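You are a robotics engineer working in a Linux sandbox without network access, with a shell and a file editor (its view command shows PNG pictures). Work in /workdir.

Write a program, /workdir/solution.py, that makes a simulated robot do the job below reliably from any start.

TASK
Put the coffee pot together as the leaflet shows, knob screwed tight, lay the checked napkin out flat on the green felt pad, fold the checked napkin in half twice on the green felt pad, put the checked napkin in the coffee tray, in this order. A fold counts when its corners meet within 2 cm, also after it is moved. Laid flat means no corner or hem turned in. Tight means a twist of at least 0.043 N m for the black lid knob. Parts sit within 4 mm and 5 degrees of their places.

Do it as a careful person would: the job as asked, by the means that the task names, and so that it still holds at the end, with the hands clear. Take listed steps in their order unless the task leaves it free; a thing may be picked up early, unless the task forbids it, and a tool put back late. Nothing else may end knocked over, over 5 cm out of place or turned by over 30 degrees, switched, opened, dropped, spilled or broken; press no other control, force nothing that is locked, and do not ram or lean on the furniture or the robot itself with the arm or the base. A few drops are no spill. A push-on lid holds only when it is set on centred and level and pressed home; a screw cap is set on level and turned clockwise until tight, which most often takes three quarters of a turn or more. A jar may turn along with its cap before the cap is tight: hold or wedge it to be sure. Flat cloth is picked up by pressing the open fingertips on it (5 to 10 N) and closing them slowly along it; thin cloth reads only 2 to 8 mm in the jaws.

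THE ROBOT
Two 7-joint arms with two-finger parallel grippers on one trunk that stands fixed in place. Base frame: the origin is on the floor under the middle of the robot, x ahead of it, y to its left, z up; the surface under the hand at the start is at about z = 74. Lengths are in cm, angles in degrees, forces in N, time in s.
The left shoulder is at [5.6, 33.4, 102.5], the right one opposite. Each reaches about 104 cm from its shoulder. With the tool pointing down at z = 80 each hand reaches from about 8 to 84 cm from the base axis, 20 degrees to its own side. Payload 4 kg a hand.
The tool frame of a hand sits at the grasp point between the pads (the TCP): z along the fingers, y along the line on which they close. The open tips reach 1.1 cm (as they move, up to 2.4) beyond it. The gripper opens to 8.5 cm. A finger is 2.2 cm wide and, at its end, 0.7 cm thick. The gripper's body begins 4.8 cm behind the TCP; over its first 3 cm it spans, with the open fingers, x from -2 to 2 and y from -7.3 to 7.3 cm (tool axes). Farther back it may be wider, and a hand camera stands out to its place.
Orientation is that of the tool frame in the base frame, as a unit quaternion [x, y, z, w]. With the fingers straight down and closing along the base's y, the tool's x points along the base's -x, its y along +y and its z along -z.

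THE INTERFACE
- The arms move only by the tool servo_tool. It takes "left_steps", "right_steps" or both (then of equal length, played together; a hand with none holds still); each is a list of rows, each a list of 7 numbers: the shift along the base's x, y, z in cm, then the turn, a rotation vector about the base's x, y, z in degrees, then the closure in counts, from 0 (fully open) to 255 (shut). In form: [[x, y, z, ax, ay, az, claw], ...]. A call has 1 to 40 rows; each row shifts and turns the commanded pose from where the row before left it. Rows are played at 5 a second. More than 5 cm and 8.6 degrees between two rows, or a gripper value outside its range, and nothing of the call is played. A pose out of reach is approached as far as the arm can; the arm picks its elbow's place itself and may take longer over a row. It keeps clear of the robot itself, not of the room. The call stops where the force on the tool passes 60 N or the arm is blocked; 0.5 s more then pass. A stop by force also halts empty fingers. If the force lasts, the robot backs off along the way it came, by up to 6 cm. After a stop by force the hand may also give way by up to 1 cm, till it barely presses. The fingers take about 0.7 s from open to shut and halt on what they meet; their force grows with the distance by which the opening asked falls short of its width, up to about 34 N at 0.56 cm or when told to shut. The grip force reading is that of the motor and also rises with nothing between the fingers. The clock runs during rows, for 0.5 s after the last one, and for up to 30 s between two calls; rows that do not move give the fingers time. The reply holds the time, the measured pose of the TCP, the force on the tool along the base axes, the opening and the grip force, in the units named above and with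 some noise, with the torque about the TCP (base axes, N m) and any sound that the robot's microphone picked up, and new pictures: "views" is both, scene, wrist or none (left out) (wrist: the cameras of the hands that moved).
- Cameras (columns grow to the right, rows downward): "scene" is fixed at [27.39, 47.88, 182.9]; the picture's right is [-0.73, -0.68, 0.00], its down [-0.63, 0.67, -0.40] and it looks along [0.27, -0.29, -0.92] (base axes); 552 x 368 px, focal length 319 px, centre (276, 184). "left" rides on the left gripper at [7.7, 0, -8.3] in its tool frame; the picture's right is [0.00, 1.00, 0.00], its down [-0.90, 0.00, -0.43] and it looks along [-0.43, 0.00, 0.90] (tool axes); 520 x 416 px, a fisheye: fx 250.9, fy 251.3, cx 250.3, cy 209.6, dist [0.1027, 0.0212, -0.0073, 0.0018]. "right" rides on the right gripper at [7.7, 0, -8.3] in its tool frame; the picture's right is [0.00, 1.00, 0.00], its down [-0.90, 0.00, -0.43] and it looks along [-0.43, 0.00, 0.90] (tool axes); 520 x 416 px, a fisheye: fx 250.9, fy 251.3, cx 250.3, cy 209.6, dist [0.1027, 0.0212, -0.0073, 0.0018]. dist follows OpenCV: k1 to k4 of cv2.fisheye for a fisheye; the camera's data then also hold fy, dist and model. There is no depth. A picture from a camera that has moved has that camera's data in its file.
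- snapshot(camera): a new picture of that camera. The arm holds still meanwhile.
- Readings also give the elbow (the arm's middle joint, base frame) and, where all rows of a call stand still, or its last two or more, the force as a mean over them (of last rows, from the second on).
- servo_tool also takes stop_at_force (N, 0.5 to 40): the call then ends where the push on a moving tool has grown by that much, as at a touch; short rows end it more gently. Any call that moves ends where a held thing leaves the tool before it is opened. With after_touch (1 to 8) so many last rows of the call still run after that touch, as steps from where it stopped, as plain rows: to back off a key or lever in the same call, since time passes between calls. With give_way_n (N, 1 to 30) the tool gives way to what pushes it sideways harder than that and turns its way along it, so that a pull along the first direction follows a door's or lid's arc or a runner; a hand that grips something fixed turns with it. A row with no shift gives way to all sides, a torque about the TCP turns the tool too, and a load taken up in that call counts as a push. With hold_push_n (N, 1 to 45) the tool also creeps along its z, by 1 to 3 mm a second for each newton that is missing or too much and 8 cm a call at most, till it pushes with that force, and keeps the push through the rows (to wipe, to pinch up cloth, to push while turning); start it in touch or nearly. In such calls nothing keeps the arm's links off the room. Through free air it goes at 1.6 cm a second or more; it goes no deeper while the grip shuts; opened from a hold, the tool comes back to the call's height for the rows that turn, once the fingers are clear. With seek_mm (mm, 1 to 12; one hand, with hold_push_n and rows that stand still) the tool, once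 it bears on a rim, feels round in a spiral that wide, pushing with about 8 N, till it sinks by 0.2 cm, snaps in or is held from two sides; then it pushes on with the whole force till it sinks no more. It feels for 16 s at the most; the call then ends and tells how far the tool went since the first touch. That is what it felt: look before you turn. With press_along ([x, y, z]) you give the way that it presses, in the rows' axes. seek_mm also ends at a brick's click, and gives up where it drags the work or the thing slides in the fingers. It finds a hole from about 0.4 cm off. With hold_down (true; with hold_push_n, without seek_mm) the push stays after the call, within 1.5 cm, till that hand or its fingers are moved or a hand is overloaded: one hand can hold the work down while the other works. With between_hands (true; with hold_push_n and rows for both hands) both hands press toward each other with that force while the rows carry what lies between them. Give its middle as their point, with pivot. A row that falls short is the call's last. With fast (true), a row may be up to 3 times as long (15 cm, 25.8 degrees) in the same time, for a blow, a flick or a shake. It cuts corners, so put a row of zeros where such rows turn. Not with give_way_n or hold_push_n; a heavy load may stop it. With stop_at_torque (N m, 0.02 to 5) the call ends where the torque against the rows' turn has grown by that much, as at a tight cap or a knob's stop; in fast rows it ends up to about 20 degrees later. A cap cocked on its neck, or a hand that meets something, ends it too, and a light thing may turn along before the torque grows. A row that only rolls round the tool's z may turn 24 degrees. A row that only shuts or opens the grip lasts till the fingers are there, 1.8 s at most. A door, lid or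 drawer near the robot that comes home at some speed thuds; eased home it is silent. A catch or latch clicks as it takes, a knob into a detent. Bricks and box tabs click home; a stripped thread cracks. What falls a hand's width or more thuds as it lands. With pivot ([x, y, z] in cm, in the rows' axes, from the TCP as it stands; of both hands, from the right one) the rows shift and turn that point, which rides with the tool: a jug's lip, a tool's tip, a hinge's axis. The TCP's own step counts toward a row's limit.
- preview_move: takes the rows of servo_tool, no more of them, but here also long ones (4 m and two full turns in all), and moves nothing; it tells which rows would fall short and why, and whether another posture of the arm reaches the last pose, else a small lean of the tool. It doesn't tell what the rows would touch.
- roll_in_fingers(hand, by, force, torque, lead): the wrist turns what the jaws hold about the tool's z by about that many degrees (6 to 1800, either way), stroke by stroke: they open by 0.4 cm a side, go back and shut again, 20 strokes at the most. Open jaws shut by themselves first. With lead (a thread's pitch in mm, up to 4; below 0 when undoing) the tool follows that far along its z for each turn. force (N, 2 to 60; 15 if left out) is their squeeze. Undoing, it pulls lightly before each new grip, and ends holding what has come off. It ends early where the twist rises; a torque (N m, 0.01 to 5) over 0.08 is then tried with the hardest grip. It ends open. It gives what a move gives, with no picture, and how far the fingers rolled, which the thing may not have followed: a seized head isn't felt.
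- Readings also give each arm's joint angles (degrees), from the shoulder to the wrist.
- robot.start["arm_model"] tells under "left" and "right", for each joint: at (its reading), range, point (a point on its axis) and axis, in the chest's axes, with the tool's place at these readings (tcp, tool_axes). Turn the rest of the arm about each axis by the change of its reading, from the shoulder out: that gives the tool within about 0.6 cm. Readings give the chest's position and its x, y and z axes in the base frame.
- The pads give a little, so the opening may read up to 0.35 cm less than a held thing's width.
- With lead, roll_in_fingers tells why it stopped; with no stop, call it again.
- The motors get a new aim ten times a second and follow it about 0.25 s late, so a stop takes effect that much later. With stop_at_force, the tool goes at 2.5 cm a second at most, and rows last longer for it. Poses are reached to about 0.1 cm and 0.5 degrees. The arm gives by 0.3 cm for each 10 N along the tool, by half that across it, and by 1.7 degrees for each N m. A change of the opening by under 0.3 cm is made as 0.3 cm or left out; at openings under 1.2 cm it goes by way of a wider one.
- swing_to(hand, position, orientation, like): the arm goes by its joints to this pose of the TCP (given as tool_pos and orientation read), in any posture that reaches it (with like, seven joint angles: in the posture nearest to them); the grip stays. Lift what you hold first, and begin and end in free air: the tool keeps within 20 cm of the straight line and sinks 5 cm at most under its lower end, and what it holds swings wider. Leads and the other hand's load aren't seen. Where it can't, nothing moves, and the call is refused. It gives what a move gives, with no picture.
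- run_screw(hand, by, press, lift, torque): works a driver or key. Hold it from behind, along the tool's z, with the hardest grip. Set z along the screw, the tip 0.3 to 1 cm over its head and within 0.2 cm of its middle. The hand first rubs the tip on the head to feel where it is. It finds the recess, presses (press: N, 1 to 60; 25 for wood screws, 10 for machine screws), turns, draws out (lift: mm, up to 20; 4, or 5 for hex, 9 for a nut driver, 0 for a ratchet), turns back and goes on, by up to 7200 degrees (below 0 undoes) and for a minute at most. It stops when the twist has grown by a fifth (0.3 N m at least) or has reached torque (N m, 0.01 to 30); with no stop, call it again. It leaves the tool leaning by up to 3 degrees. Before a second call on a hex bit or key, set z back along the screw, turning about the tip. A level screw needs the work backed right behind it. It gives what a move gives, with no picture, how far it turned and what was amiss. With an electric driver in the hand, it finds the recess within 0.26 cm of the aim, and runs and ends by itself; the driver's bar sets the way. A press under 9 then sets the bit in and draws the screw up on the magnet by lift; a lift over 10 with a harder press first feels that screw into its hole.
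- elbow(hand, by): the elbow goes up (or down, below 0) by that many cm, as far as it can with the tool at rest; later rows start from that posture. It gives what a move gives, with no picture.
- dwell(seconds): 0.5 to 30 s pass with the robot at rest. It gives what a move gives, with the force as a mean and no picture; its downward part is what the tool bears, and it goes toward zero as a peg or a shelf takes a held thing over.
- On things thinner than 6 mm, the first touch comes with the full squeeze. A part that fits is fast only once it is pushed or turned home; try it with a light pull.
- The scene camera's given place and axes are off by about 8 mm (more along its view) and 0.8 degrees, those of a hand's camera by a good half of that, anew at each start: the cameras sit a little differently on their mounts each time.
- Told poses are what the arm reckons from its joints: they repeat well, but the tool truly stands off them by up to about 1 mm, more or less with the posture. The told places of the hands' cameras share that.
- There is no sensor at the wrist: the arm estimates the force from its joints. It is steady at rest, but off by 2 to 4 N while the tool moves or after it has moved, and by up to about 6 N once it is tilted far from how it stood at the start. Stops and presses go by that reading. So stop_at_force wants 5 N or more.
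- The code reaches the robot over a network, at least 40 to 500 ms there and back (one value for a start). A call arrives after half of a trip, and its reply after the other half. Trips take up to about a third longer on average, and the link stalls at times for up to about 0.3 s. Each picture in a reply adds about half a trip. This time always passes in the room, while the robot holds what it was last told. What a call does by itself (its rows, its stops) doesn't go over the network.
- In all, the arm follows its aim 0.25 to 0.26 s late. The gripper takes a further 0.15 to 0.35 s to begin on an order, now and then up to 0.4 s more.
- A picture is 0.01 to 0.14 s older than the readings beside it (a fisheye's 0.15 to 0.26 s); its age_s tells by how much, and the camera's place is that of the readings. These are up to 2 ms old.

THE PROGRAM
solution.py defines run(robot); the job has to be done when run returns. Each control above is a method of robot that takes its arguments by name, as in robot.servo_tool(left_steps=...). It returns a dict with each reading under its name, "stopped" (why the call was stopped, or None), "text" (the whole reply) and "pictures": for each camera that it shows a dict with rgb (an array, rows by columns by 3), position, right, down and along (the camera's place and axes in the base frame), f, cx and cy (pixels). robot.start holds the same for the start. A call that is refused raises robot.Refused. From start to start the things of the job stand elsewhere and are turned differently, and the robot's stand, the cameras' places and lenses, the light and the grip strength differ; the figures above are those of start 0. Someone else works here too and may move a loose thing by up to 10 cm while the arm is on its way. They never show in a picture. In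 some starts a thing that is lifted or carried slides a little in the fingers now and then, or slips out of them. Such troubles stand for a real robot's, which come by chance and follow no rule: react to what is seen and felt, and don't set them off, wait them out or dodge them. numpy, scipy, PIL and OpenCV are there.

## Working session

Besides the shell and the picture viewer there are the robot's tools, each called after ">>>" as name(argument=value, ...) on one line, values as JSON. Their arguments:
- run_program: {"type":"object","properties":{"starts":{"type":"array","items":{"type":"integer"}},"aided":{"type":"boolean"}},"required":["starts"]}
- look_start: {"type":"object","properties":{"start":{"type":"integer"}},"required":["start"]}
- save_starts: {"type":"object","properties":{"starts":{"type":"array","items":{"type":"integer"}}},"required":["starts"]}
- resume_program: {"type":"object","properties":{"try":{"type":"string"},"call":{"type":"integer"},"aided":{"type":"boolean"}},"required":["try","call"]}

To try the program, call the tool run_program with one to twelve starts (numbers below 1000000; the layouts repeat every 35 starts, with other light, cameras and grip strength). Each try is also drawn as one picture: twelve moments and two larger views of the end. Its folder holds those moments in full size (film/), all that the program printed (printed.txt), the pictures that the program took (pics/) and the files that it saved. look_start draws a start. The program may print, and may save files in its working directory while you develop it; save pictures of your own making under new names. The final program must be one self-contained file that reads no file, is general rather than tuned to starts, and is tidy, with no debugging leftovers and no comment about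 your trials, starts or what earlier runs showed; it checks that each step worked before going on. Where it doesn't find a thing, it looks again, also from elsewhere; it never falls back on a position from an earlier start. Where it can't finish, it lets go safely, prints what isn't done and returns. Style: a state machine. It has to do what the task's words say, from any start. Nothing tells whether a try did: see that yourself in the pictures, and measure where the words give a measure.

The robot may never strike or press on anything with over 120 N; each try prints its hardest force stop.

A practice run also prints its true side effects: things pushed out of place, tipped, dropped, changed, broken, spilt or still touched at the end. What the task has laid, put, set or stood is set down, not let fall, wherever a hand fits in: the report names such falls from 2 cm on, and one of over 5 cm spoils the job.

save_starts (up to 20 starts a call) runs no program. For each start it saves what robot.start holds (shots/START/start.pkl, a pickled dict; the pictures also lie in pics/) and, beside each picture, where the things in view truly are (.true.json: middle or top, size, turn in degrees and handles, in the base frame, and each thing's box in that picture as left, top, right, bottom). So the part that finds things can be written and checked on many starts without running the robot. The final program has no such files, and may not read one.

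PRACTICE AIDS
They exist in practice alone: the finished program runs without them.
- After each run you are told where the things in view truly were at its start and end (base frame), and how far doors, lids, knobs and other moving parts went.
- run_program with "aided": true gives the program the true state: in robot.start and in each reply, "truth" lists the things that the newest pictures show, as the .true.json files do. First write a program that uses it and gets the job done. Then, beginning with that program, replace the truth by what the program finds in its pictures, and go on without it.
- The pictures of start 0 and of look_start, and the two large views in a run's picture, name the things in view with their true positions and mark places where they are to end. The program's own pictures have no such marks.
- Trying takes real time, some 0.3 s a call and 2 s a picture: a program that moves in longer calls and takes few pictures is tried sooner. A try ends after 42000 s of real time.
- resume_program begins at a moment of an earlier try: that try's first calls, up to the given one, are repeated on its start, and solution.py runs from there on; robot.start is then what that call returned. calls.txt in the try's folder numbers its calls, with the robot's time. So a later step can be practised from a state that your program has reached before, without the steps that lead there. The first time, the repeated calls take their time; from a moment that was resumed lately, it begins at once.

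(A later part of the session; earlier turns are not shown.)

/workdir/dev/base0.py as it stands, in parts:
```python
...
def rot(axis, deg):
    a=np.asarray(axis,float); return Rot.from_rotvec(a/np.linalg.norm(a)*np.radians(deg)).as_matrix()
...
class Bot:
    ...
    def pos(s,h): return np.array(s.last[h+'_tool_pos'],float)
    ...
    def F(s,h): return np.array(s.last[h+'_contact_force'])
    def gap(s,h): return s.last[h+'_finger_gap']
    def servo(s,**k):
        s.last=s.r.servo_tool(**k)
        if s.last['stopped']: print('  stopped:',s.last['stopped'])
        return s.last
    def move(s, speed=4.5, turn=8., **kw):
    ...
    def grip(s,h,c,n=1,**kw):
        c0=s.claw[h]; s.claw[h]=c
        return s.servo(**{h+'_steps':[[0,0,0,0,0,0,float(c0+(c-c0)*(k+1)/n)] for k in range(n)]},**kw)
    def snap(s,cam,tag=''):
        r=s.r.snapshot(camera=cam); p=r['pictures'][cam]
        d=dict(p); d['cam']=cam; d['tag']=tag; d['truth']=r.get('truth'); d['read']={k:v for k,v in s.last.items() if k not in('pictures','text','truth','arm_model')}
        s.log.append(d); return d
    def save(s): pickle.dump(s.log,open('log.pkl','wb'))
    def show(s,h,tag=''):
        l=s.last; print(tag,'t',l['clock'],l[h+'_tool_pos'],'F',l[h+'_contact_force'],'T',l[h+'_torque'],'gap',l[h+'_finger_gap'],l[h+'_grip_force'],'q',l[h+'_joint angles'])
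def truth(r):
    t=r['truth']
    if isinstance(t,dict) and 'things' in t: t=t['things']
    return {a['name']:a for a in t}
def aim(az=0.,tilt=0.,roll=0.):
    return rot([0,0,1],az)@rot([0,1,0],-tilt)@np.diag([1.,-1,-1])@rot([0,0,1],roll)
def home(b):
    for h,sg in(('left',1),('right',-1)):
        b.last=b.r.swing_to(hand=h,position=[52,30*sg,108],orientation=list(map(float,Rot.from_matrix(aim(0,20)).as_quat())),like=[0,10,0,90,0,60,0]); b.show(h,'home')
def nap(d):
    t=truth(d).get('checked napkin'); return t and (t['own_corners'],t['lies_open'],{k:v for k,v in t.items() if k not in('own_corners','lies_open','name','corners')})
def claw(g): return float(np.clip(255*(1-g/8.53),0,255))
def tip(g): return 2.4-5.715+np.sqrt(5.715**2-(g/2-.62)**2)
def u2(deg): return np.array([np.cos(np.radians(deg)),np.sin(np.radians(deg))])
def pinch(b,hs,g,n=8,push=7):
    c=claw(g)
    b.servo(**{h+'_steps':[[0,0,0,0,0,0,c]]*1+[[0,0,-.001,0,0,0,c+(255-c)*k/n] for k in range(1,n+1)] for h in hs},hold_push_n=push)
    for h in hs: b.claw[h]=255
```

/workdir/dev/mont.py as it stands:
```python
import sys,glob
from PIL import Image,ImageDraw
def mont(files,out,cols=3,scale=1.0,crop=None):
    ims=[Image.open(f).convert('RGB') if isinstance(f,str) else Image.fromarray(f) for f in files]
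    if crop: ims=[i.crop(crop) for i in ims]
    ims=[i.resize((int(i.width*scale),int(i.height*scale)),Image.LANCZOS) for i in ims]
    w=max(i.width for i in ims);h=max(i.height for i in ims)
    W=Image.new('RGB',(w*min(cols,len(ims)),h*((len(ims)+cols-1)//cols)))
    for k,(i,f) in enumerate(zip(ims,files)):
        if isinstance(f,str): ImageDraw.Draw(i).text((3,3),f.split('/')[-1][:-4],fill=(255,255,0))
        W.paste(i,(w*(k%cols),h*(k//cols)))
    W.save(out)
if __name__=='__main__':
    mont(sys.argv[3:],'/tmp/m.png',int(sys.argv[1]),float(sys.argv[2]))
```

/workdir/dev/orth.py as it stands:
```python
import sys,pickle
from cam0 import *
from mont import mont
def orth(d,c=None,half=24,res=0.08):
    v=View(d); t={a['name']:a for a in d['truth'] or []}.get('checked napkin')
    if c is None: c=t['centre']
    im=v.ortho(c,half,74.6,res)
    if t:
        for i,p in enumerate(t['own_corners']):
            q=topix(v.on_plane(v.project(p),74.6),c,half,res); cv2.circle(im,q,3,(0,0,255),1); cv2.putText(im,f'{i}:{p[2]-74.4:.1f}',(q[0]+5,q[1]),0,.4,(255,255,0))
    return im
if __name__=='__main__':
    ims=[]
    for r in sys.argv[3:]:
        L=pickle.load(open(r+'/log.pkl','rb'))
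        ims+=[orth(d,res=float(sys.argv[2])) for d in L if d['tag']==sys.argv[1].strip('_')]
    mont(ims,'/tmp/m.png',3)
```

View /tmp/m.png

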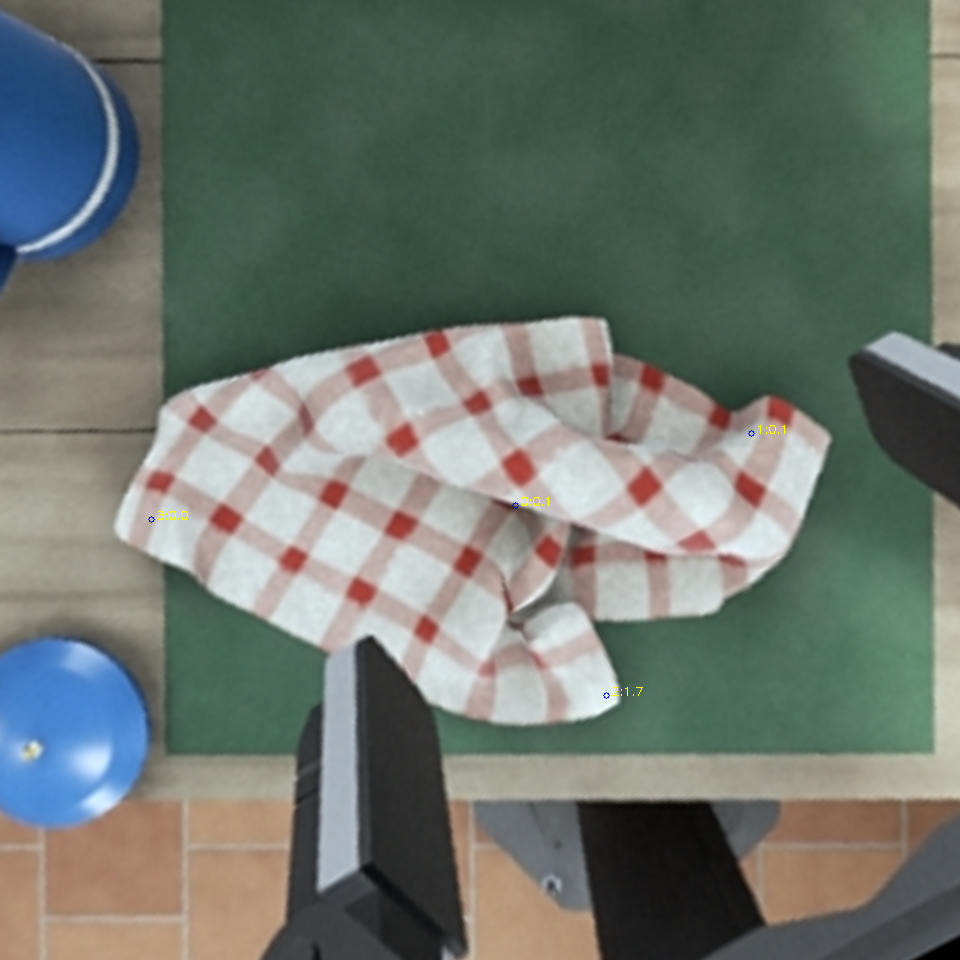

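```bash
cd /workdir; cat >> dev/base0.py <<'E'
T0=time.time()
def both(b,tag):
    l=b.last
    print(tag,'t',l['clock'],'real',round(time.time()-T0),*[f"| {l[h+'_tool_pos']} F{l[h+'_contact_force']} g{l[h+'_finger_gap']} e{np.round(l[h+'_elbow']).astype(int).tolist()} q7 {l[h+'_joint angles'][6]:.0f}" for h in('left','right')])
E
cat > dev/e4.py <<'E'
def run(robot):
    b=Bot(robot)
    pl=np.array([50.5,31.8]); pr=np.array([43,15.8])
    RL=aim(0); RR=aim(-5,15); g=6
    b.move(left=[([*pl,84],RL,claw(g)),([*pl,76.9],RL)],right=[([*pr,86],RR,claw(g)),([*pr,77],RR)],speed=3); both(b,'down')
    pinch(b,['left','right'],g); both(b,'pinch')
    b.move(left=[([50,27,108],aim(-30,25)),([45,25,108],aim(-30,25))],right=[([46,10,108],aim(30,35)),([45,6,108],aim(30,35))],speed=4); both(b,'up')
    print(nap(b.snap('scene')))
    for k in range(6):
        b.servo(left_steps=[[0,.5,0,0,0,0,255]],right_steps=[[0,-.5,0,0,0,0,255]]); both(b,'stretch')
        if b.F('right')[1]-b.F('left')[1]>10: break
    print(nap(b.snap('scene'))); b.snap('left'); b.snap('right')
    yl=b.pos('left')[1]-.2; yr=b.pos('right')[1]+.2
    A=np.radians([0,15,30,45,60,75,85])
    b.move(left=[([45+26*np.sin(a),yl,77+26*np.cos(a)],None) for a in A],right=[([45+26*np.sin(a),yr,77+26*np.cos(a)],None) for a in A],speed=2.5); both(b,'laid')
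    print(nap(b.snap('left'))); b.snap('right')
    b.move(**{h:[(b.pos(h)+[0,0,.1],None,claw(5)),(b.pos(h)+[0,0,.2],None),(b.pos(h)+[0,0,.3],None),(b.pos(h)+[0,0,.4],None),(b.pos(h)+[0,0,15],None)] for h in('left','right')})
    b.move(left=[([50,40,105],aim(0,20),0)],right=[([56,15,104],aim(30,25),0)])
    print(nap(b.snap('right','top')))
    b.save()
E
cat > dev/show.sh <<'E'
cd /workdir; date; R=$(ls -d runs/*|tail -1); echo $R; (cd dev; python3 orth.py top 0.1 ../$R; cp /tmp/m.png /tmp/top.png); python3 dev/mont.py ${2:-3} ${3:-1} $(ls $R/pics/*.png | tail -n $1); tail -n 25 $R/calls.txt|cut -d' ' -f1,2,4|cut -c1-12|tr '\n' '|'
E
cat dev/base0.py dev/e4.py > solution.py
```

```text
(no output)
```

>>> resume_program(try="005_start0", call=33, aided=true)

```text
start 0: the program ran to its end; ended at 110 s after 14 calls; force stops 0; side effects: none; picture: runs/006_start0/film.png
truly, at the start (base frame, cm): blue enamel pot middle [68.5, 41.0, 80.0], turned 4.0 degrees; filter chamber middle [67.9, 66.3, 78.0], turned -10.0 degrees; coffee tamper middle [57.4, 54.8, 76.7], turned -101.0 degrees; water sieve middle [46.2, 59.4, 74.9], turned 87.0 degrees; enamel lid middle [40.1, 39.5, 75.5], turned -43.0 degrees; black lid knob middle [46.9, 68.3, 75.1], turned 116.0 degrees; checked napkin middle [49.2, -12.9, 75.8], its own corners [[43.3, -4.1, 74.1], [40.6, -12.7, 74.6], [50.3, -15.0, 79.6], [51.6, -5.1, 74.1]], 20% lying open; green felt pad top [58.0, 15.3, 74.4], turned -90.0 degrees; coffee tray top [84.9, -15.4, 74.5], turned -112.0 degrees
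truly, at the end (base frame, cm): blue enamel pot middle [68.5, 41.0, 80.0], turned 4.0 degrees; filter chamber middle [67.9, 66.3, 78.0], turned -10.0 degrees; coffee tamper middle [57.4, 54.8, 76.7], turned -101.0 degrees; water sieve middle [46.2, 59.4, 74.9], turned 87.0 degrees; enamel lid middle [40.1, 39.5, 75.5], turned -43.0 degrees; black lid knob middle [46.9, 68.3, 75.1], turned 116.0 degrees; checked napkin middle [70.3, 15.8, 75.6], its own corners [[60.3, 24.2, 74.5], [60.8, 9.7, 75.0], [72.8, 4.0, 74.5], [72.1, 26.6, 74.5]], 31% lying open; green felt pad top [58.0, 15.3, 74.4], turned -90.0 degrees; coffee tray top [84.9, -15.4, 74.5], turned -112.0 degrees
down t 85.5 real 96 | [50.46, 31.87, 76.8] F[-0.7, -1.2, -0.2] g5.95 e[34, 25, 133] q7 24 | [42.93, 15.76, 77.09] F[0.8, -0.5, 1.1] g6.01 e[25, -5, 128] q7 -83
pinch t 94.6 real 125 | [50.55, 31.56, 76.99] F[0.2, -1.5, 7.1] g0.59 e[33, 25, 133] q7 24 | [43.19, 16.11, 77.21] F[2.2, 1.0, 8.0] g0.56 e[25, -5, 128] q7 -83
up t 97.3 real 138 | [44.79, 24.06, 107.54] F[1.6, -21.3, -2.1] g0.28 e[4, 35, 145] q7 31 | [44.37, 7.21, 107.77] F[-0.1, 23.4, 3.7] g0.25 e[13, -27, 144] q7 -40
([[47.2, 28.0, 82.3], [44.6, 10.0, 82.8], [45.4, 7.5, 103.7], [47.1, 23.9, 104.1]], 0.13, {'centre': [47.1, 16.2, 96.6], 'top_z': 107.5})
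stretch t 98.5 real 143 | [44.69, 24.17, 107.46] F[1.9, -28.9, -0.1] g0.28 e[4, 35, 145] q7 32 | [44.19, 7.1, 107.91] F[0.1, 30.0, 3.3] g0.28 e[13, -28, 144] q7 -40
([[49.9, 27.4, 82.0], [46.2, 10.1, 82.8], [45.2, 7.5, 103.8], [47.0, 24.1, 104.0]], 0.14, {'centre': [47.4, 16.0, 96.6], 'top_z': 107.4})
laid t 103.9 real 165 | [70.98, 23.78, 79.35] F[1.0, -16.5, -1.0] g0.25 e[38, 30, 130] q7 63 | [71.06, 7.17, 79.22] F[-0.5, 16.0, 1.1] g0.25 e[38, -18, 125] q7 -28
([[60.3, 24.2, 74.5], [60.8, 9.8, 75.0], [72.0, 7.5, 75.1], [73.4, 23.6, 75.7]], 0.28, {'centre': [70.4, 15.5, 76.0], 'top_z': 79.3})
([[60.3, 24.2, 74.5], [60.8, 9.7, 75.0], [72.8, 4.0, 74.5], [72.1, 26.6, 74.5]], 0.31, {'centre': [70.3, 15.8, 75.6], 'top_z': 78.9})
```

```bash
bash /workdir/dev/show.sh 7 4 0.9
```

```text
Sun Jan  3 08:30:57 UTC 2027
runs/006_start0
23 61.5 snap|24 64.5 serv|25 65.4 serv|26 65.5 snap|27 68.0 serv|28 68.2 snap|29 70.6 serv|30 70.9 snap|31 74.8 serv|32 79.7 serv|33 82.4 serv|34 85.5 serv|35 94.6 serv|36 97.3 serv|37 97.5 snap|38 98.5 serv|39 98.7 snap|40 99.0 snap|41 99.3 snap|42 103.9 ser|43 104.1 sna|44 104.4 sna|45 106.9 ser|46 109.8 ser|47 110.0 sna|
```

View /tmp/m.png

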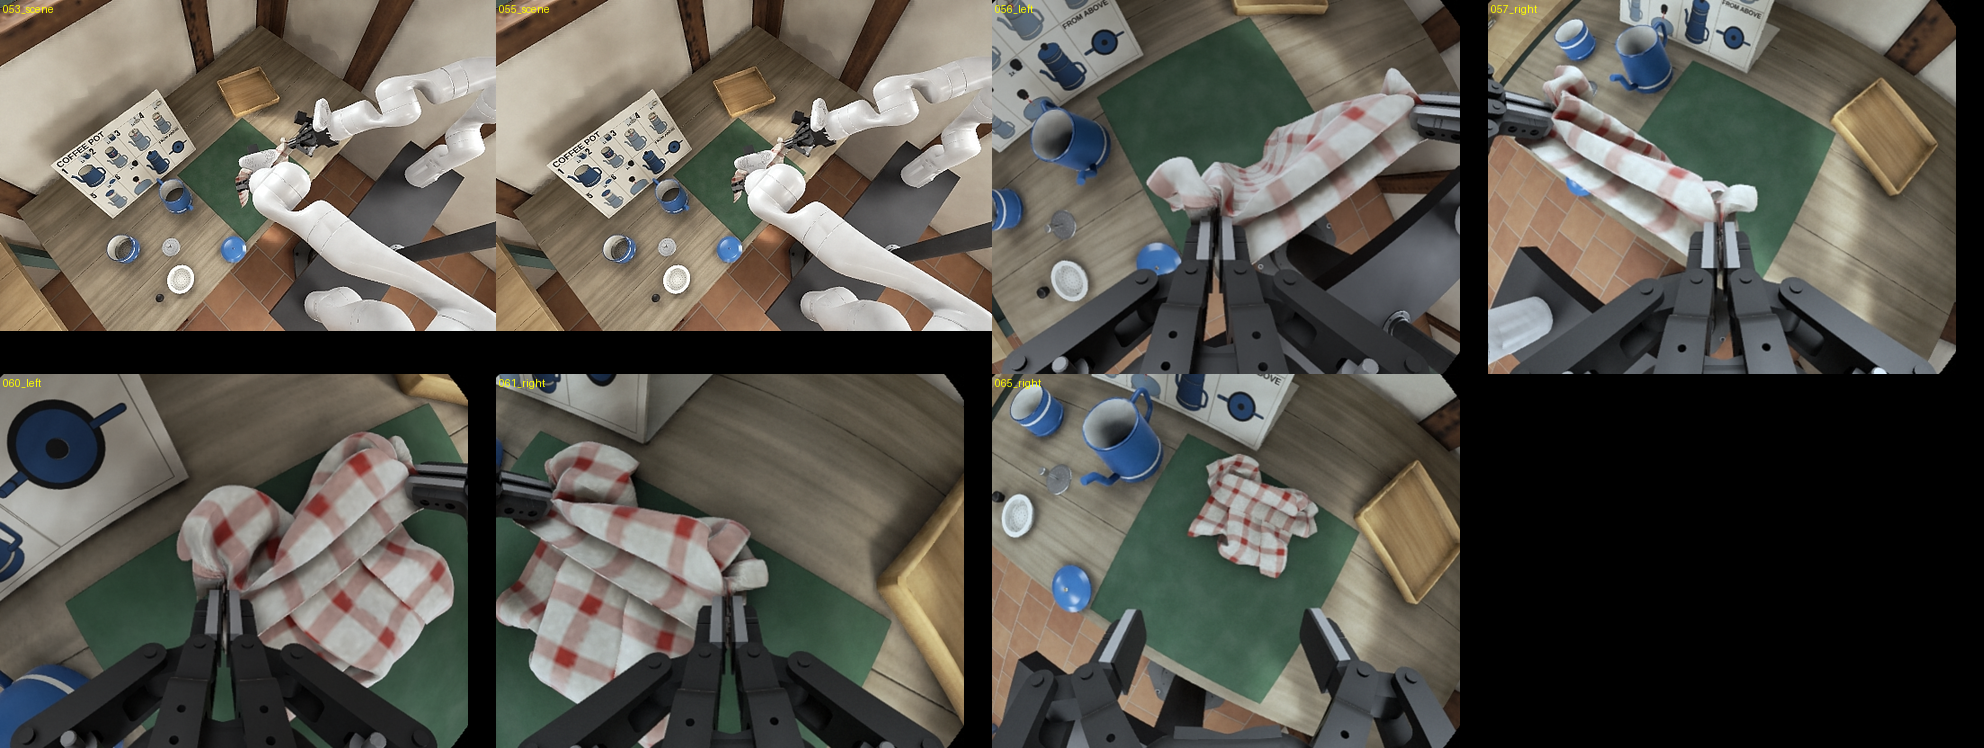

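```bash
cd /workdir; cat >> dev/base0.py <<'E'
def cornerpinch(b,h,c,bis,outer,g,roll=0,push=7,n=6,side=1,pics=True,lat=0,tilt=0):
    """closing along direction bis (inward); outer finger's face `outer` cm inside the tip"""
    u=np.r_[u2(bis),0]; v=np.r_[u2(bis+90),0]; p=np.r_[c[:2],74.6]+u*(outer+g/2)+v*lat
    R=rot(v,-roll)@aim(bis+90*side,tilt)
    p=p-R[:,2]*tip(g)+[0,0,1.1*abs(np.sin(np.radians(tilt)))]
    b.move(**{h:[(p+[0,0,6],R,claw(g)),(p+[0,0,1],R),(p+[0,0,-.05],R)]}); b.show(h,'down')
    if pics: b.snap(h)
    pinch(b,[h],g,n,push); b.show(h,'pinch')
    if pics: print(nap(b.snap(h))[0])
E
cat > dev/e3.py <<'E'
def run(robot):
    b=Bot(robot)
    b.move(left=[([55,28,90],aim(0),100)],right=[([50,-10,100],aim(20,20),135)])
    cornerpinch(b,'left',[54.5,26.6],-78,-.4,4.2,roll=3)
    b.move(left=(b.pos('left')+[0,0,5],None)); b.show('left'); print(nap(b.snap('left')))
    b.move(left=(b.pos('left')+[0,2,-4.5],None)); b.grip('left',claw(3))
    b.move(left=(b.pos('left')+[0,0,5],None)); print(nap(b.snap('left')))
    b.save()
E
cat dev/base0.py dev/e3.py > solution.py
```

```text
(no output)
```

>>> resume_program(try="003_start0", call=19, aided=true)

```text
start 0: the program ran to its end; ended at 66 s after 11 calls; force stops 0; side effects: none; picture: runs/007_start0/film.png
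truly, at the start (base frame, cm): blue enamel pot middle [68.5, 41.0, 80.0], turned 4.0 degrees; filter chamber middle [67.9, 66.3, 78.0], turned -10.0 degrees; coffee tamper middle [57.4, 54.8, 76.7], turned -101.0 degrees; water sieve middle [46.2, 59.4, 74.9], turned 87.0 degrees; enamel lid middle [40.1, 39.5, 75.5], turned -43.0 degrees; black lid knob middle [46.9, 68.3, 75.1], turned 116.0 degrees; checked napkin middle [49.2, -12.9, 75.8], its own corners [[43.3, -4.1, 74.1], [40.6, -12.7, 74.6], [50.3, -15.0, 79.6], [51.6, -5.1, 74.1]], 20% lying open; green felt pad top [58.0, 15.3, 74.4], turned -90.0 degrees; coffee tray top [84.9, -15.4, 74.5], turned -112.0 degrees
truly, at the end (base frame, cm): blue enamel pot middle [68.5, 41.0, 80.0], turned 4.0 degrees; filter chamber middle [67.9, 66.3, 78.0], turned -10.0 degrees; coffee tamper middle [57.4, 54.8, 76.7], turned -101.0 degrees; water sieve middle [46.2, 59.4, 74.9], turned 87.0 degrees; enamel lid middle [40.1, 39.5, 75.5], turned -43.0 degrees; black lid knob middle [46.9, 68.3, 75.1], turned 116.0 degrees; checked napkin middle [54.3, 14.8, 75.7], its own corners [[45.5, 12.0, 75.4], [57.1, 13.2, 74.5], [50.0, 8.8, 75.2], [55.5, 27.9, 74.5]], 28% lying open; green felt pad top [58.0, 15.3, 74.4], turned -90.0 degrees; coffee tray top [84.9, -15.4, 74.5], turned -112.0 degrees; leaflet middle [90.6, 41.9, 87.3], turned -91.0 degrees; coffee tray middle [84.9, -15.4, 75.5], turned -112.0 degrees
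down t 56.7 [54.83, 24.98, 76.8] F [0.9, 1.4, 1.7] T [-0.21, 0.09, 0.04] gap 4.19 0.5 q [17.0, 45.1, 15.3, 97.7, -22.0, 39.4, -0.7]
pinch t 60.5 [54.92, 24.96, 76.9] F [-0.6, -3.4, 8.3] T [0.08, -0.11, 0.03] gap 0.19 33.6 q [17.2, 45.0, 15.4, 97.7, -21.9, 39.5, -1.0]
[[45.1, 11.7, 74.8], [57.1, 13.2, 74.5], [50.3, 8.1, 75.0], [55.6, 25.0, 74.4]]
 t 61.9 [54.84, 25.0, 81.57] F [-0.3, 0.3, -2.4] T [-0.02, 0.0, -0.05] gap 0.19 33.7 q [18.6, 40.4, 17.4, 95.9, -19.4, 46.1, -3.4]
([[45.1, 11.6, 74.8], [57.1, 13.2, 74.5], [50.3, 8.1, 75.0], [55.5, 25.0, 79.1]], 0.27, {'centre': [54.2, 14.2, 76.0], 'top_z': 80.2})
([[45.5, 12.0, 75.4], [57.1, 13.2, 74.5], [50.0, 8.8, 75.2], [55.5, 27.9, 74.5]], 0.28, {'centre': [54.3, 14.8, 75.7], 'top_z': 80.1})
```

```bash
bash /workdir/dev/show.sh 4 4 0.9 2>/dev/null
```

```text
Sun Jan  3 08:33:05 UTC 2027
runs/007_start0
6 31.2 snaps|7 35.2 servo|8 36.1 servo|9 36.4 snaps|10 38.8 serv|11 39.0 snap|12 41.4 serv|13 41.6 snap|14 41.9 snap|15 42.3 snap|16 46.1 serv|17 48.0 serv|18 50.1 serv|19 52.2 serv|20 55.0 serv|21 56.7 serv|22 56.9 snap|23 60.5 serv|24 60.8 snap|25 61.9 serv|26 62.2 snap|27 63.4 serv|28 64.7 serv|29 65.8 serv|30 66.0 snap|
```

View /tmp/m.png

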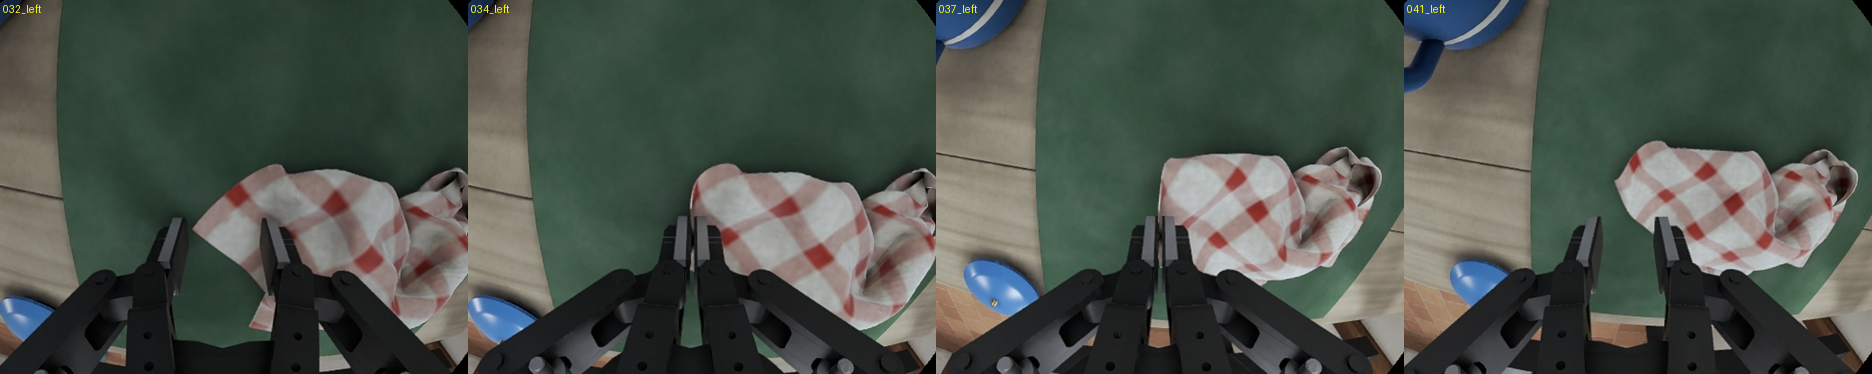

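```bash
cd /workdir; cat > dev/e5.py <<'E'
def run(robot):
    b=Bot(robot); T=truth(robot.start)
    px,py,_=T['green felt pad']['top']
    home(b)
    c=np.array(T['checked napkin']['centre'])
    b.move(right=[([c[0],c[1],90],aim(),claw(5)),([c[0],c[1],77],aim())],speed=3)
    b.move(right=[(b.pos('right')+[0,0,.01*k],None,255) for k in range(1,6)]); both(b,'heap')
    h,o,sg='right','left',-1
    x=px-6
    for it in range(4):
        R=aim(-sg*15,25)
        q=b.pos(h); q[2]=100
        H=41 if it else 34
        b.move(**{h:[(q,None),([x,py+sg*18-sg*H*1.1,77+H],aim(-sg*35,45))],o:[([50,-sg*35,105],aim(0,20)),([45,-sg*42+py/2,105],aim(0,20))]}); both(b,'up')
        b.move(**{h:[([x,py+sg*18,78.5],aim(0,10))]},speed=3); both(b,'laid')
        p=b.pos(h)
        b.move(**{h:[(p+[0,0,.1*k],None,claw(4)) for k in range(1,5)]+[(p+[0,0,10],None),([50,py+sg*30,105],aim(0,20),0)],o:[(None,None)]*5+[([x+2,py,103],aim(sg*25,25),0)]})
        d=b.snap(o,'top'); print(nap(d))
        t=truth(d)['checked napkin']; C=np.array(t['own_corners']); k=np.argmax(np.linalg.norm(C-p,axis=1))
        if it==3: break
        v=np.array(t['centre'])-C[k]; bis=np.degrees(np.arctan2(v[1],v[0]))
        h,o,sg=o,h,-sg
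        for g in (4.2,6):
            cornerpinch(b,h,C[k],bis,-.4,g,roll=3,side=sg,pics=False)
            if b.gap(h)>.08: break
    b.save()
E
cat dev/base0.py dev/e5.py > solution.py
```

```text
(no output)
```

>>> run_program(starts=[3,6,9], aided=true)

```text
start 3: the program ran to its end; ended at 118 s after 28 calls; force stops 1, the hardest at 60 N; side effects: none; picture: runs/008_start3/film.png
truly, at the start (base frame, cm): blue enamel pot middle [65.5, 25.6, 80.0], turned 5.0 degrees; filter chamber middle [74.2, 49.6, 78.0], turned -169.0 degrees; coffee tamper middle [51.0, 38.2, 76.7], turned -113.0 degrees; water sieve middle [55.7, 50.9, 74.9], turned -74.0 degrees; enamel lid middle [47.4, 23.9, 75.5], turned 102.0 degrees; black lid knob middle [43.2, 39.4, 75.1], turned 148.0 degrees; checked napkin middle [47.8, -29.4, 75.9], its own corners [[45.2, -19.9, 74.1], [38.5, -26.3, 74.2], [52.6, -30.5, 77.5], [50.9, -24.6, 74.7]], 19% lying open; green felt pad top [58.0, 0.3, 74.4], turned -90.0 degrees; coffee tray top [77.7, -37.0, 74.5], turned -113.0 degrees; coffee tray middle [77.7, -37.0, 75.5], turned -113.0 degrees
truly, at the end (base frame, cm): blue enamel pot middle [66.9, 24.8, 80.2], turned -23.0 degrees; filter chamber middle [74.2, 49.6, 78.0], turned -169.0 degrees; coffee tamper middle [51.0, 38.2, 76.7], turned -113.0 degrees; water sieve middle [55.7, 50.9, 74.9], turned -74.0 degrees; enamel lid middle [47.4, 23.9, 75.5], turned 102.0 degrees; black lid knob middle [43.2, 39.4, 75.1], turned 148.0 degrees; checked napkin middle [53.3, 2.6, 75.4], its own corners [[51.6, 2.4, 74.5], [51.9, 22.2, 74.1], [52.4, 3.1, 74.6], [52.7, -17.6, 74.9]], 53% lying open; green felt pad top [58.0, 0.3, 74.4], turned -90.0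 degrees; coffee tray top [77.7, -37.0, 74.5], turned -113.0 degrees; leaflet middle [90.1, 15.5, 87.3], turned -85.0 degrees
, -5.6]
pinch t 49.8 [62.58, 2.11, 76.93] F [0.9, 0.4, 7.5] T [-0.53, 0.37, -0.08] gap 0.71 2.3 q [20.3, 62.1, -16.4, 57.7, 12.7, 61.3, -5.2]
up t 54.2 real 141 | [52.07, -26.44, 117.21] F[1.5, -1.2, -1.4] g0.27 e[20, 14, 137] q7 -34 | [45.22, -41.92, 105.06] F[-0.2, -0.5, -1.0] g8.52 e[6, -34, 145] q7 22
laid t 59.7 real 161 | [51.93, 18.31, 78.51] F[1.3, 1.5, 0.0] g0.27 e[31, 26, 135] q7 -34 | [45.2, -41.92, 105.05] F[0.9, -0.9, 0.0] g8.52 e[6, -34, 145] q7 22
([[52.9, 5.8, 74.5], [51.1, 20.8, 74.7], [51.4, -3.1, 74.5], [50.9, -18.2, 74.7]], 0.47, {'centre': [52.5, 1.8, 75.4], 'top_z': 78.4})
down t 67.6 [50.98, -16.66, 76.74] F [0.0, -2.4, 1.8] T [-0.26, 0.14, 0.13] gap 4.28 1.9 q [8.8, 44.5, -14.2, 100.3, 12.1, 35.6, -33.2]
pinch t 70.9 [51.03, -16.47, 76.92] F [-0.7, -0.9, 6.6] T [0.25, 0.04, 0.03] gap 0.12 22.8 q [8.9, 44.2, -14.2, 100.6, 12.0, 35.2, -33.1]
up t 75.8 real 194 | [44.99, 42.18, 104.99] F[1.8, -0.3, -0.4] g8.48 e[6, 34, 145] q7 22 | [51.99, 27.32, 117.77] F[0.2, 0.0, -1.0] g0.12 e[22, -14, 136] q7 -37
laid t 80.6 real 208 | [44.98, 42.18, 105.0] F[1.6, 0.3, -0.6] g8.48 e[6, 34, 145] q7 22 | [51.93, -17.62, 78.49] F[-0.9, 0.6, 0.2] g0.12 e[32, -28, 135] q7 -44
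([[53.1, 10.9, 74.5], [56.2, 23.3, 74.1], [53.2, 3.8, 74.5], [52.9, -17.9, 74.7]], 0.53, {'centre': [54.0, 4.0, 75.4], 'top_z': 77.7})
  stopped: stopped in row 9 (left hand): the force on the tool passed its limit at 60 N (the readings are from after the stop); the commanded pose is now the measured one
down t 88.3 [55.93, 20.87, 83.55] F [1.2, 0.4, -0.6] T [-0.43, 0.18, -0.17] gap 4.17 0.1 q [1.1, 41.2, -17.0, 90.4, 10.4, 48.9, -14.0]
pinch t 91.8 [55.92, 20.77, 82.2] F [1.2, -0.1, 0.7] T [-0.2, 0.3, 0.09] gap 0.0 16.8 q [1.8, 42.4, -16.5, 90.9, 11.0, 47.3, -14.4]
down t 93.4 [56.43, 20.56, 77.42] F [1.1, -1.0, 13.8] T [-0.09, -1.06, -0.2] gap 6.04 0.1 q [3.4, 46.3, -14.1, 94.1, 12.4, 37.8, -16.3]
pinch t 102.3 [56.26, 20.67, 77.66] F [2.0, -1.1, 7.1] T [0.05, -0.43, -0.2] gap 0.2 22.3 q [2.9, 46.5, -14.7, 92.9, 12.0, 40.1, -15.3]
up t 106.7 real 263 | [51.71, -26.81, 117.5] F[3.3, 0.1, -0.9] g0.2 e[22, 14, 137] q7 -36 | [44.87, -41.91, 105.02] F[0.1, 1.1, 0.0] g8.52 e[6, -33, 145] q7 21
laid t 112.2 real 282 | [51.87, 18.36, 78.41] F[2.6, 0.6, -1.0] g0.2 e[32, 28, 135] q7 -41 | [44.98, -41.84, 105.03] F[-0.9, 0.5, -0.6] g8.52 e[6, -34, 145] q7 21
([[51.6, 2.4, 74.5], [51.9, 22.2, 74.1], [52.4, 3.1, 74.6], [52.7, -17.6, 74.9]], 0.53, {'centre': [53.3, 2.6, 75.4], 'top_z': 77.6})

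start 6: the program ran to its end; ended at 110 s after 26 calls; force stops 0; side effects: none; picture: runs/008_start6/film.png
truly, at the start (base frame, cm): blue enamel pot middle [65.7, 30.9, 80.0], turned -23.0 degrees; filter chamber middle [64.2, 56.2, 78.0], turned -9.0 degrees; coffee tamper middle [59.9, 45.7, 76.7], turned 90.0 degrees; water sieve middle [45.4, 42.1, 74.9], turned -94.0 degrees; enamel lid middle [45.1, 28.4, 75.5], turned -84.0 degrees; black lid knob middle [46.5, 54.9, 75.1], turned 83.0 degrees; checked napkin middle [48.2, -25.6, 76.1], its own corners [[44.6, -15.5, 74.1], [42.4, -24.4, 76.1], [49.9, -27.5, 78.4], [50.7, -18.9, 75.2]], 19% lying open; green felt pad top [58.0, 5.3, 74.4], turned -90.0 degrees; coffee tray top [82.0, -27.7, 74.5], turned -59.0 degrees
truly, at the end (base frame, cm): blue enamel pot middle [65.7, 30.9, 80.0], turned -23.0 degrees; filter chamber middle [64.2, 56.2, 78.0], turned -9.0 degrees; coffee tamper middle [59.9, 45.7, 76.7], turned 90.0 degrees; water sieve middle [45.4, 42.1, 74.9], turned -94.0 degrees; enamel lid middle [45.1, 28.4, 75.5], turned -84.0 degrees; black lid knob middle [46.5, 54.9, 75.1], turned 83.0 degrees; checked napkin middle [53.3, 5.4, 75.5], its own corners [[45.3, -0.5, 74.5], [51.3, 25.1, 75.3], [52.5, 7.1, 74.5], [56.1, -13.9, 74.5]], 62% lying open; green felt pad top [58.0, 5.3, 74.4], turned -90.0 degrees; coffee tray top [82.0, -27.7, 74.5], turned -59.0 degrees; leaflet middle [92.6, 14.2, 87.3], turned -96.0 degrees
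-41
laid t 35.9 real 91 | [44.94, 44.54, 105.05] F[0.0, -0.3, -2.5] g8.53 e[7, 34, 145] q7 26 | [52.05, -12.52, 78.55] F[-0.3, -2.0, -0.9] g0.37 e[32, -23, 134] q7 -43
([[52.4, 1.3, 74.9], [62.1, 11.1, 74.8], [45.0, -2.4, 74.5], [56.1, -6.7, 76.7]], 0.32, {'centre': [54.1, -3.2, 75.7], 'top_z': 78.7})
down t 43.8 [61.41, 9.6, 76.79] F [-0.5, 0.6, 0.7] T [-0.08, -0.17, 0.07] gap 4.19 0.1 q [14.9, 56.8, -13.0, 69.7, 9.6, 54.9, 1.9]
pinch t 46.7 [61.5, 9.41, 76.89] F [-1.1, 0.0, 6.5] T [-0.16, -0.27, -0.05] gap 0.19 26.0 q [15.1, 56.9, -13.0, 69.2, 9.5, 55.2, 1.7]
up t 51.1 real 126 | [51.89, -21.52, 117.5] F[-1.2, 2.0, -1.3] g0.19 e[18, 18, 140] q7 -32 | [44.94, -39.33, 104.98] F[-0.3, -0.2, -0.4] g8.53 e[5, -33, 145] q7 15
laid t 56.5 real 143 | [52.01, 23.17, 78.49] F[-0.5, -0.1, -1.1] g0.19 e[31, 29, 136] q7 -24 | [44.93, -39.34, 104.98] F[-0.1, -0.6, 0.7] g8.53 e[5, -33, 145] q7 15
([[52.8, -1.1, 74.5], [50.3, 24.8, 75.0], [68.4, 0.9, 74.5], [43.6, -15.4, 74.1]], 0.63, {'centre': [50.7, 4.0, 75.2], 'top_z': 78.2})
down t 65.1 [44.15, -13.87, 76.64] F [-0.7, -1.3, -0.1] T [0.21, -0.22, -0.07] gap 4.19 0.0 q [18.1, 39.7, -9.9, 112.2, 9.4, 26.7, -54.1]
pinch t 68.7 [44.34, -13.88, 76.91] F [-1.1, -1.5, 8.3] T [0.0, -0.04, -0.09] gap 0.19 23.1 q [17.9, 39.4, -10.0, 112.0, 9.4, 26.9, -53.8]
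up t 73.0 real 181 | [44.96, 44.64, 105.0] F[0.2, 0.5, -0.7] g8.53 e[7, 34, 145] q7 27 | [51.92, 32.49, 117.64] F[-4.2, -2.4, -0.5] g0.19 e[23, -8, 132] q7 -34
laid t 78.4 real 201 | [45.01, 44.6, 105.0] F[-0.4, 0.8, -0.1] g8.53 e[7, 34, 145] q7 27 | [51.8, -12.67, 78.46] F[-0.7, -0.2, -0.1] g0.19 e[32, -25, 134] q7 -51
([[46.0, 0.9, 74.5], [57.9, 24.5, 75.5], [51.0, 7.8, 74.5], [52.0, -14.9, 74.1]], 0.63, {'centre': [53.2, 5.3, 75.1], 'top_z': 77.8})
down t 86.4 [57.52, 22.86, 76.81] F [-0.9, 0.1, 0.0] T [-0.08, -0.21, -0.03] gap 4.19 0.0 q [0.6, 49.2, -14.8, 88.7, 11.9, 44.0, -5.3]
pinch t 94.5 [57.61, 22.65, 76.87] F [-1.9, -0.6, 7.1] T [-0.09, -0.18, -0.05] gap 0.19 25.6 q [0.7, 49.0, -14.8, 89.0, 11.9, 43.4, -5.3]
up t 99.2 real 247 | [51.91, -21.53, 117.49] F[0.7, 0.9, -2.9] g0.19 e[20, 19, 140] q7 -36 | [45.02, -39.4, 104.97] F[-1.9, -0.7, -1.3] g8.53 e[5, -33, 145] q7 16
laid t 104.6 real 264 | [51.8, 23.16, 78.45] F[-1.5, 1.8, -1.3] g0.19 e[32, 30, 136] q7 -34 | [45.01, -39.4, 104.97] F[-1.9, -1.2, -1.6] g8.53 e[5, -33, 145] q7 16
([[45.3, -0.5, 74.5], [51.3, 25.1, 75.3], [52.5, 7.1, 74.5], [56.1, -13.9, 74.5]], 0.62, {'centre': [53.3, 5.4, 75.5], 'top_z': 78.3})

start 9: the program ran to its end; ended at 119 s after 26 calls; force stops 0; side effects: none; picture: runs/008_start9/film.png
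truly, at the start (base frame, cm): blue enamel pot middle [65.2, 29.8, 80.0], turned 15.0 degrees; filter chamber middle [67.0, 51.6, 78.0], turned 1.0 degrees; coffee tamper middle [55.9, 44.4, 76.7], turned -82.0 degrees; water sieve middle [53.6, 57.3, 74.9], turned 31.0 degrees; enamel lid middle [43.4, 31.3, 75.5], turned -128.0 degrees; black lid knob middle [47.9, 42.5, 75.1], turned -133.0 degrees; checked napkin middle [49.0, -24.4, 76.2], its own corners [[44.4, -15.5, 74.1], [39.8, -23.6, 75.0], [56.9, -28.3, 74.5], [50.9, -19.0, 74.2]], 18% lying open; green felt pad top [58.0, 5.3, 74.4], turned -90.0 degrees; coffee tray top [76.8, -27.1, 74.5], turned -92.0 degrees
truly, at the end (base frame, cm): blue enamel pot middle [65.2, 29.9, 80.0], turned 15.0 degrees; filter chamber middle [67.0, 51.6, 78.0], turned 1.0 degrees; coffee tamper middle [55.9, 44.4, 76.7], turned -82.0 degrees; water sieve middle [53.6, 57.3, 74.9], turned 31.0 degrees; enamel lid middle [43.4, 31.3, 75.5], turned -128.0 degrees; black lid knob middle [47.9, 42.5, 75.1], turned -133.0 degrees; checked napkin middle [52.7, 5.0, 75.4], its own corners [[45.3, -2.3, 74.5], [52.4, 25.0, 74.6], [62.1, -2.0, 74.5], [53.1, -13.8, 75.5]], 45% lying open; green felt pad top [58.0, 5.3, 74.4], turned -90.0 degrees; coffee tray top [76.8, -27.1, 74.5], turned -92.0 degrees
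[20, -15, 138] q7 -41
laid t 35.6 real 85 | [44.96, 44.56, 104.99] F[-0.8, -0.3, 0.6] g8.53 e[7, 34, 145] q7 27 | [51.97, -12.5, 78.41] F[0.8, -0.1, 0.0] g0.41 e[31, -23, 134] q7 -43
([[49.1, -7.8, 74.5], [58.2, 13.9, 74.5], [45.3, -8.1, 74.5], [53.4, -5.5, 76.2]], 0.32, {'centre': [54.2, -4.6, 75.7], 'top_z': 78.7})
down t 43.9 [57.83, 12.15, 76.82] F [0.1, -0.2, 0.7] T [0.08, -0.06, -0.07] gap 4.15 0.0 q [15.1, 51.4, -9.2, 81.7, 5.8, 47.1, -12.7]
pinch t 57.4 [57.93, 12.12, 76.89] F [-2.5, 0.9, 6.5] T [-0.12, -0.14, -0.06] gap 0.61 4.5 q [15.1, 51.5, -9.1, 81.4, 5.7, 47.4, -12.7]
up t 61.3 real 164 | [51.89, -21.78, 117.55] F[0.2, 0.8, 0.6] g0.2 e[18, 18, 140] q7 -33 | [44.96, -39.36, 105.01] F[1.7, 1.0, -0.1] g8.53 e[5, -33, 145] q7 16
laid t 66.0 real 182 | [52.08, 23.23, 78.51] F[-1.0, -0.6, 0.5] g0.2 e[31, 29, 136] q7 -24 | [44.98, -39.35, 105.0] F[1.8, 0.8, 0.1] g8.53 e[5, -33, 145] q7 16
([[47.2, 4.4, 74.5], [51.5, 24.3, 74.4], [55.1, -4.0, 74.6], [57.1, -6.6, 74.6]], 0.38, {'centre': [53.3, 7.7, 75.2], 'top_z': 77.5})
down t 74.9 [56.65, -4.95, 76.76] F [1.3, -0.2, 1.0] T [-0.1, 0.17, -0.18] gap 4.15 0.1 q [17.8, 54.5, -18.4, 76.9, 15.9, 50.2, -24.0]
pinch t 83.0 [56.81, -4.69, 76.86] F [-1.0, 2.1, 7.0] T [-0.14, 0.08, -0.23] gap 0.64 3.3 q [17.7, 54.6, -18.6, 76.6, 15.7, 50.3, -23.4]
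up t 86.9 real 235 | [44.93, 44.65, 104.97] F[0.2, 0.1, -0.2] g8.47 e[7, 34, 145] q7 28 | [51.93, 32.24, 117.43] F[1.7, -1.7, 1.3] g0.23 e[22, -8, 133] q7 -35
laid t 91.9 real 253 | [44.94, 44.6, 104.95] F[0.3, 0.1, -0.4] g8.47 e[7, 34, 145] q7 27 | [51.94, -12.83, 78.53] F[-0.3, 1.0, 0.9] g0.23 e[32, -24, 134] q7 -47
([[56.3, 14.0, 74.5], [56.2, 17.6, 75.5], [42.1, 0.7, 74.5], [53.1, -16.4, 74.1]], 0.36, {'centre': [54.2, 1.5, 75.5], 'top_z': 78.6})
down t 100.5 [56.04, 15.97, 76.72] F [-0.3, 0.2, 0.0] T [0.03, 0.07, -0.12] gap 4.23 0.0 q [8.7, 49.1, -13.7, 88.8, 10.7, 43.0, -18.6]
pinch t 104.2 [56.18, 15.87, 76.91] F [0.9, 0.7, 6.4] T [-0.18, 0.2, -0.04] gap 0.2 30.9 q [8.8, 48.9, -13.8, 88.7, 10.8, 42.9, -18.4]
up t 108.2 real 291 | [51.84, -21.78, 117.45] F[-0.5, -0.4, -0.8] g0.2 e[20, 19, 140] q7 -37 | [45.01, -39.42, 105.01] F[1.5, 0.9, 1.7] g8.53 e[5, -33, 145] q7 16
laid t 113.0 real 304 | [52.03, 23.29, 78.51] F[0.4, -0.5, -0.8] g0.2 e[32, 31, 136] q7 -32 | [45.02, -39.39, 105.0] F[1.2, 1.0, 1.0] g8.53 e[5, -33, 145] q7 16
([[45.3, -2.3, 74.5], [52.4, 25.0, 74.6], [62.1, -2.0, 74.5], [53.1, -13.8, 75.5]], 0.45, {'centre': [52.7, 5.0, 75.4], 'top_z': 78.1})
```

```bash
cd /workdir/dev; python3 orth.py top 0.1 ../runs/00[89]* ../runs/010*; ls -ld --time-style=full-iso ../runs/*/printed.txt | tail -3
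```

```text
-rw-r--r-- 1 agent agent 3499 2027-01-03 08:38:40.728905536 +0000 ../runs/008_start3/printed.txt
-rw-r--r-- 1 agent agent 3089 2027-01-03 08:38:22.680904775 +0000 ../runs/008_start6/printed.txt
-rw-r--r-- 1 agent agent 3060 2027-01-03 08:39:03.912906514 +0000 ../runs/008_start9/printed.txtTraceback (most recent call last):
  File "/workdir/dev/orth.py", line 15, in <module>
    L=pickle.load(open(r+'/log.pkl','rb'))
                  ~~~~^^^^^^^^^^^^^^^^^^^
FileNotFoundError: [Errno 2] No such file or directory: '../runs/010*/log.pkl'
```

View /tmp/m.png

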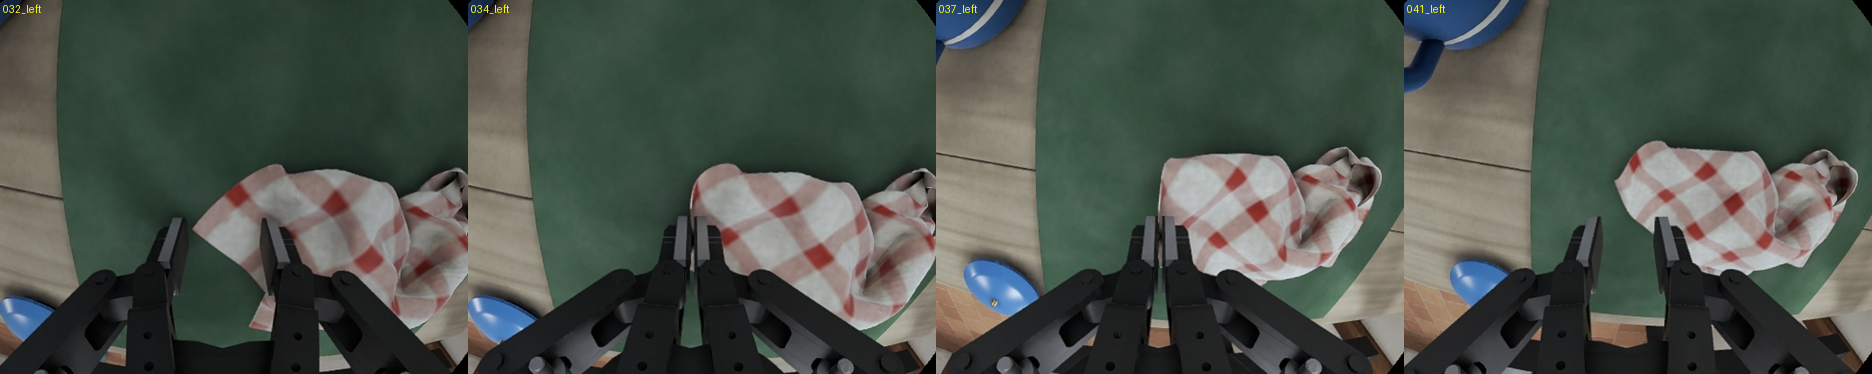

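```bash
cd /workdir/dev; sed -i "s#mont(ims,'/tmp/m.png',3)#mont(ims,'/tmp/m.png',4)#" orth.py; python3 orth.py top 0.11 ../runs/008*
```

```text
(no output)
```

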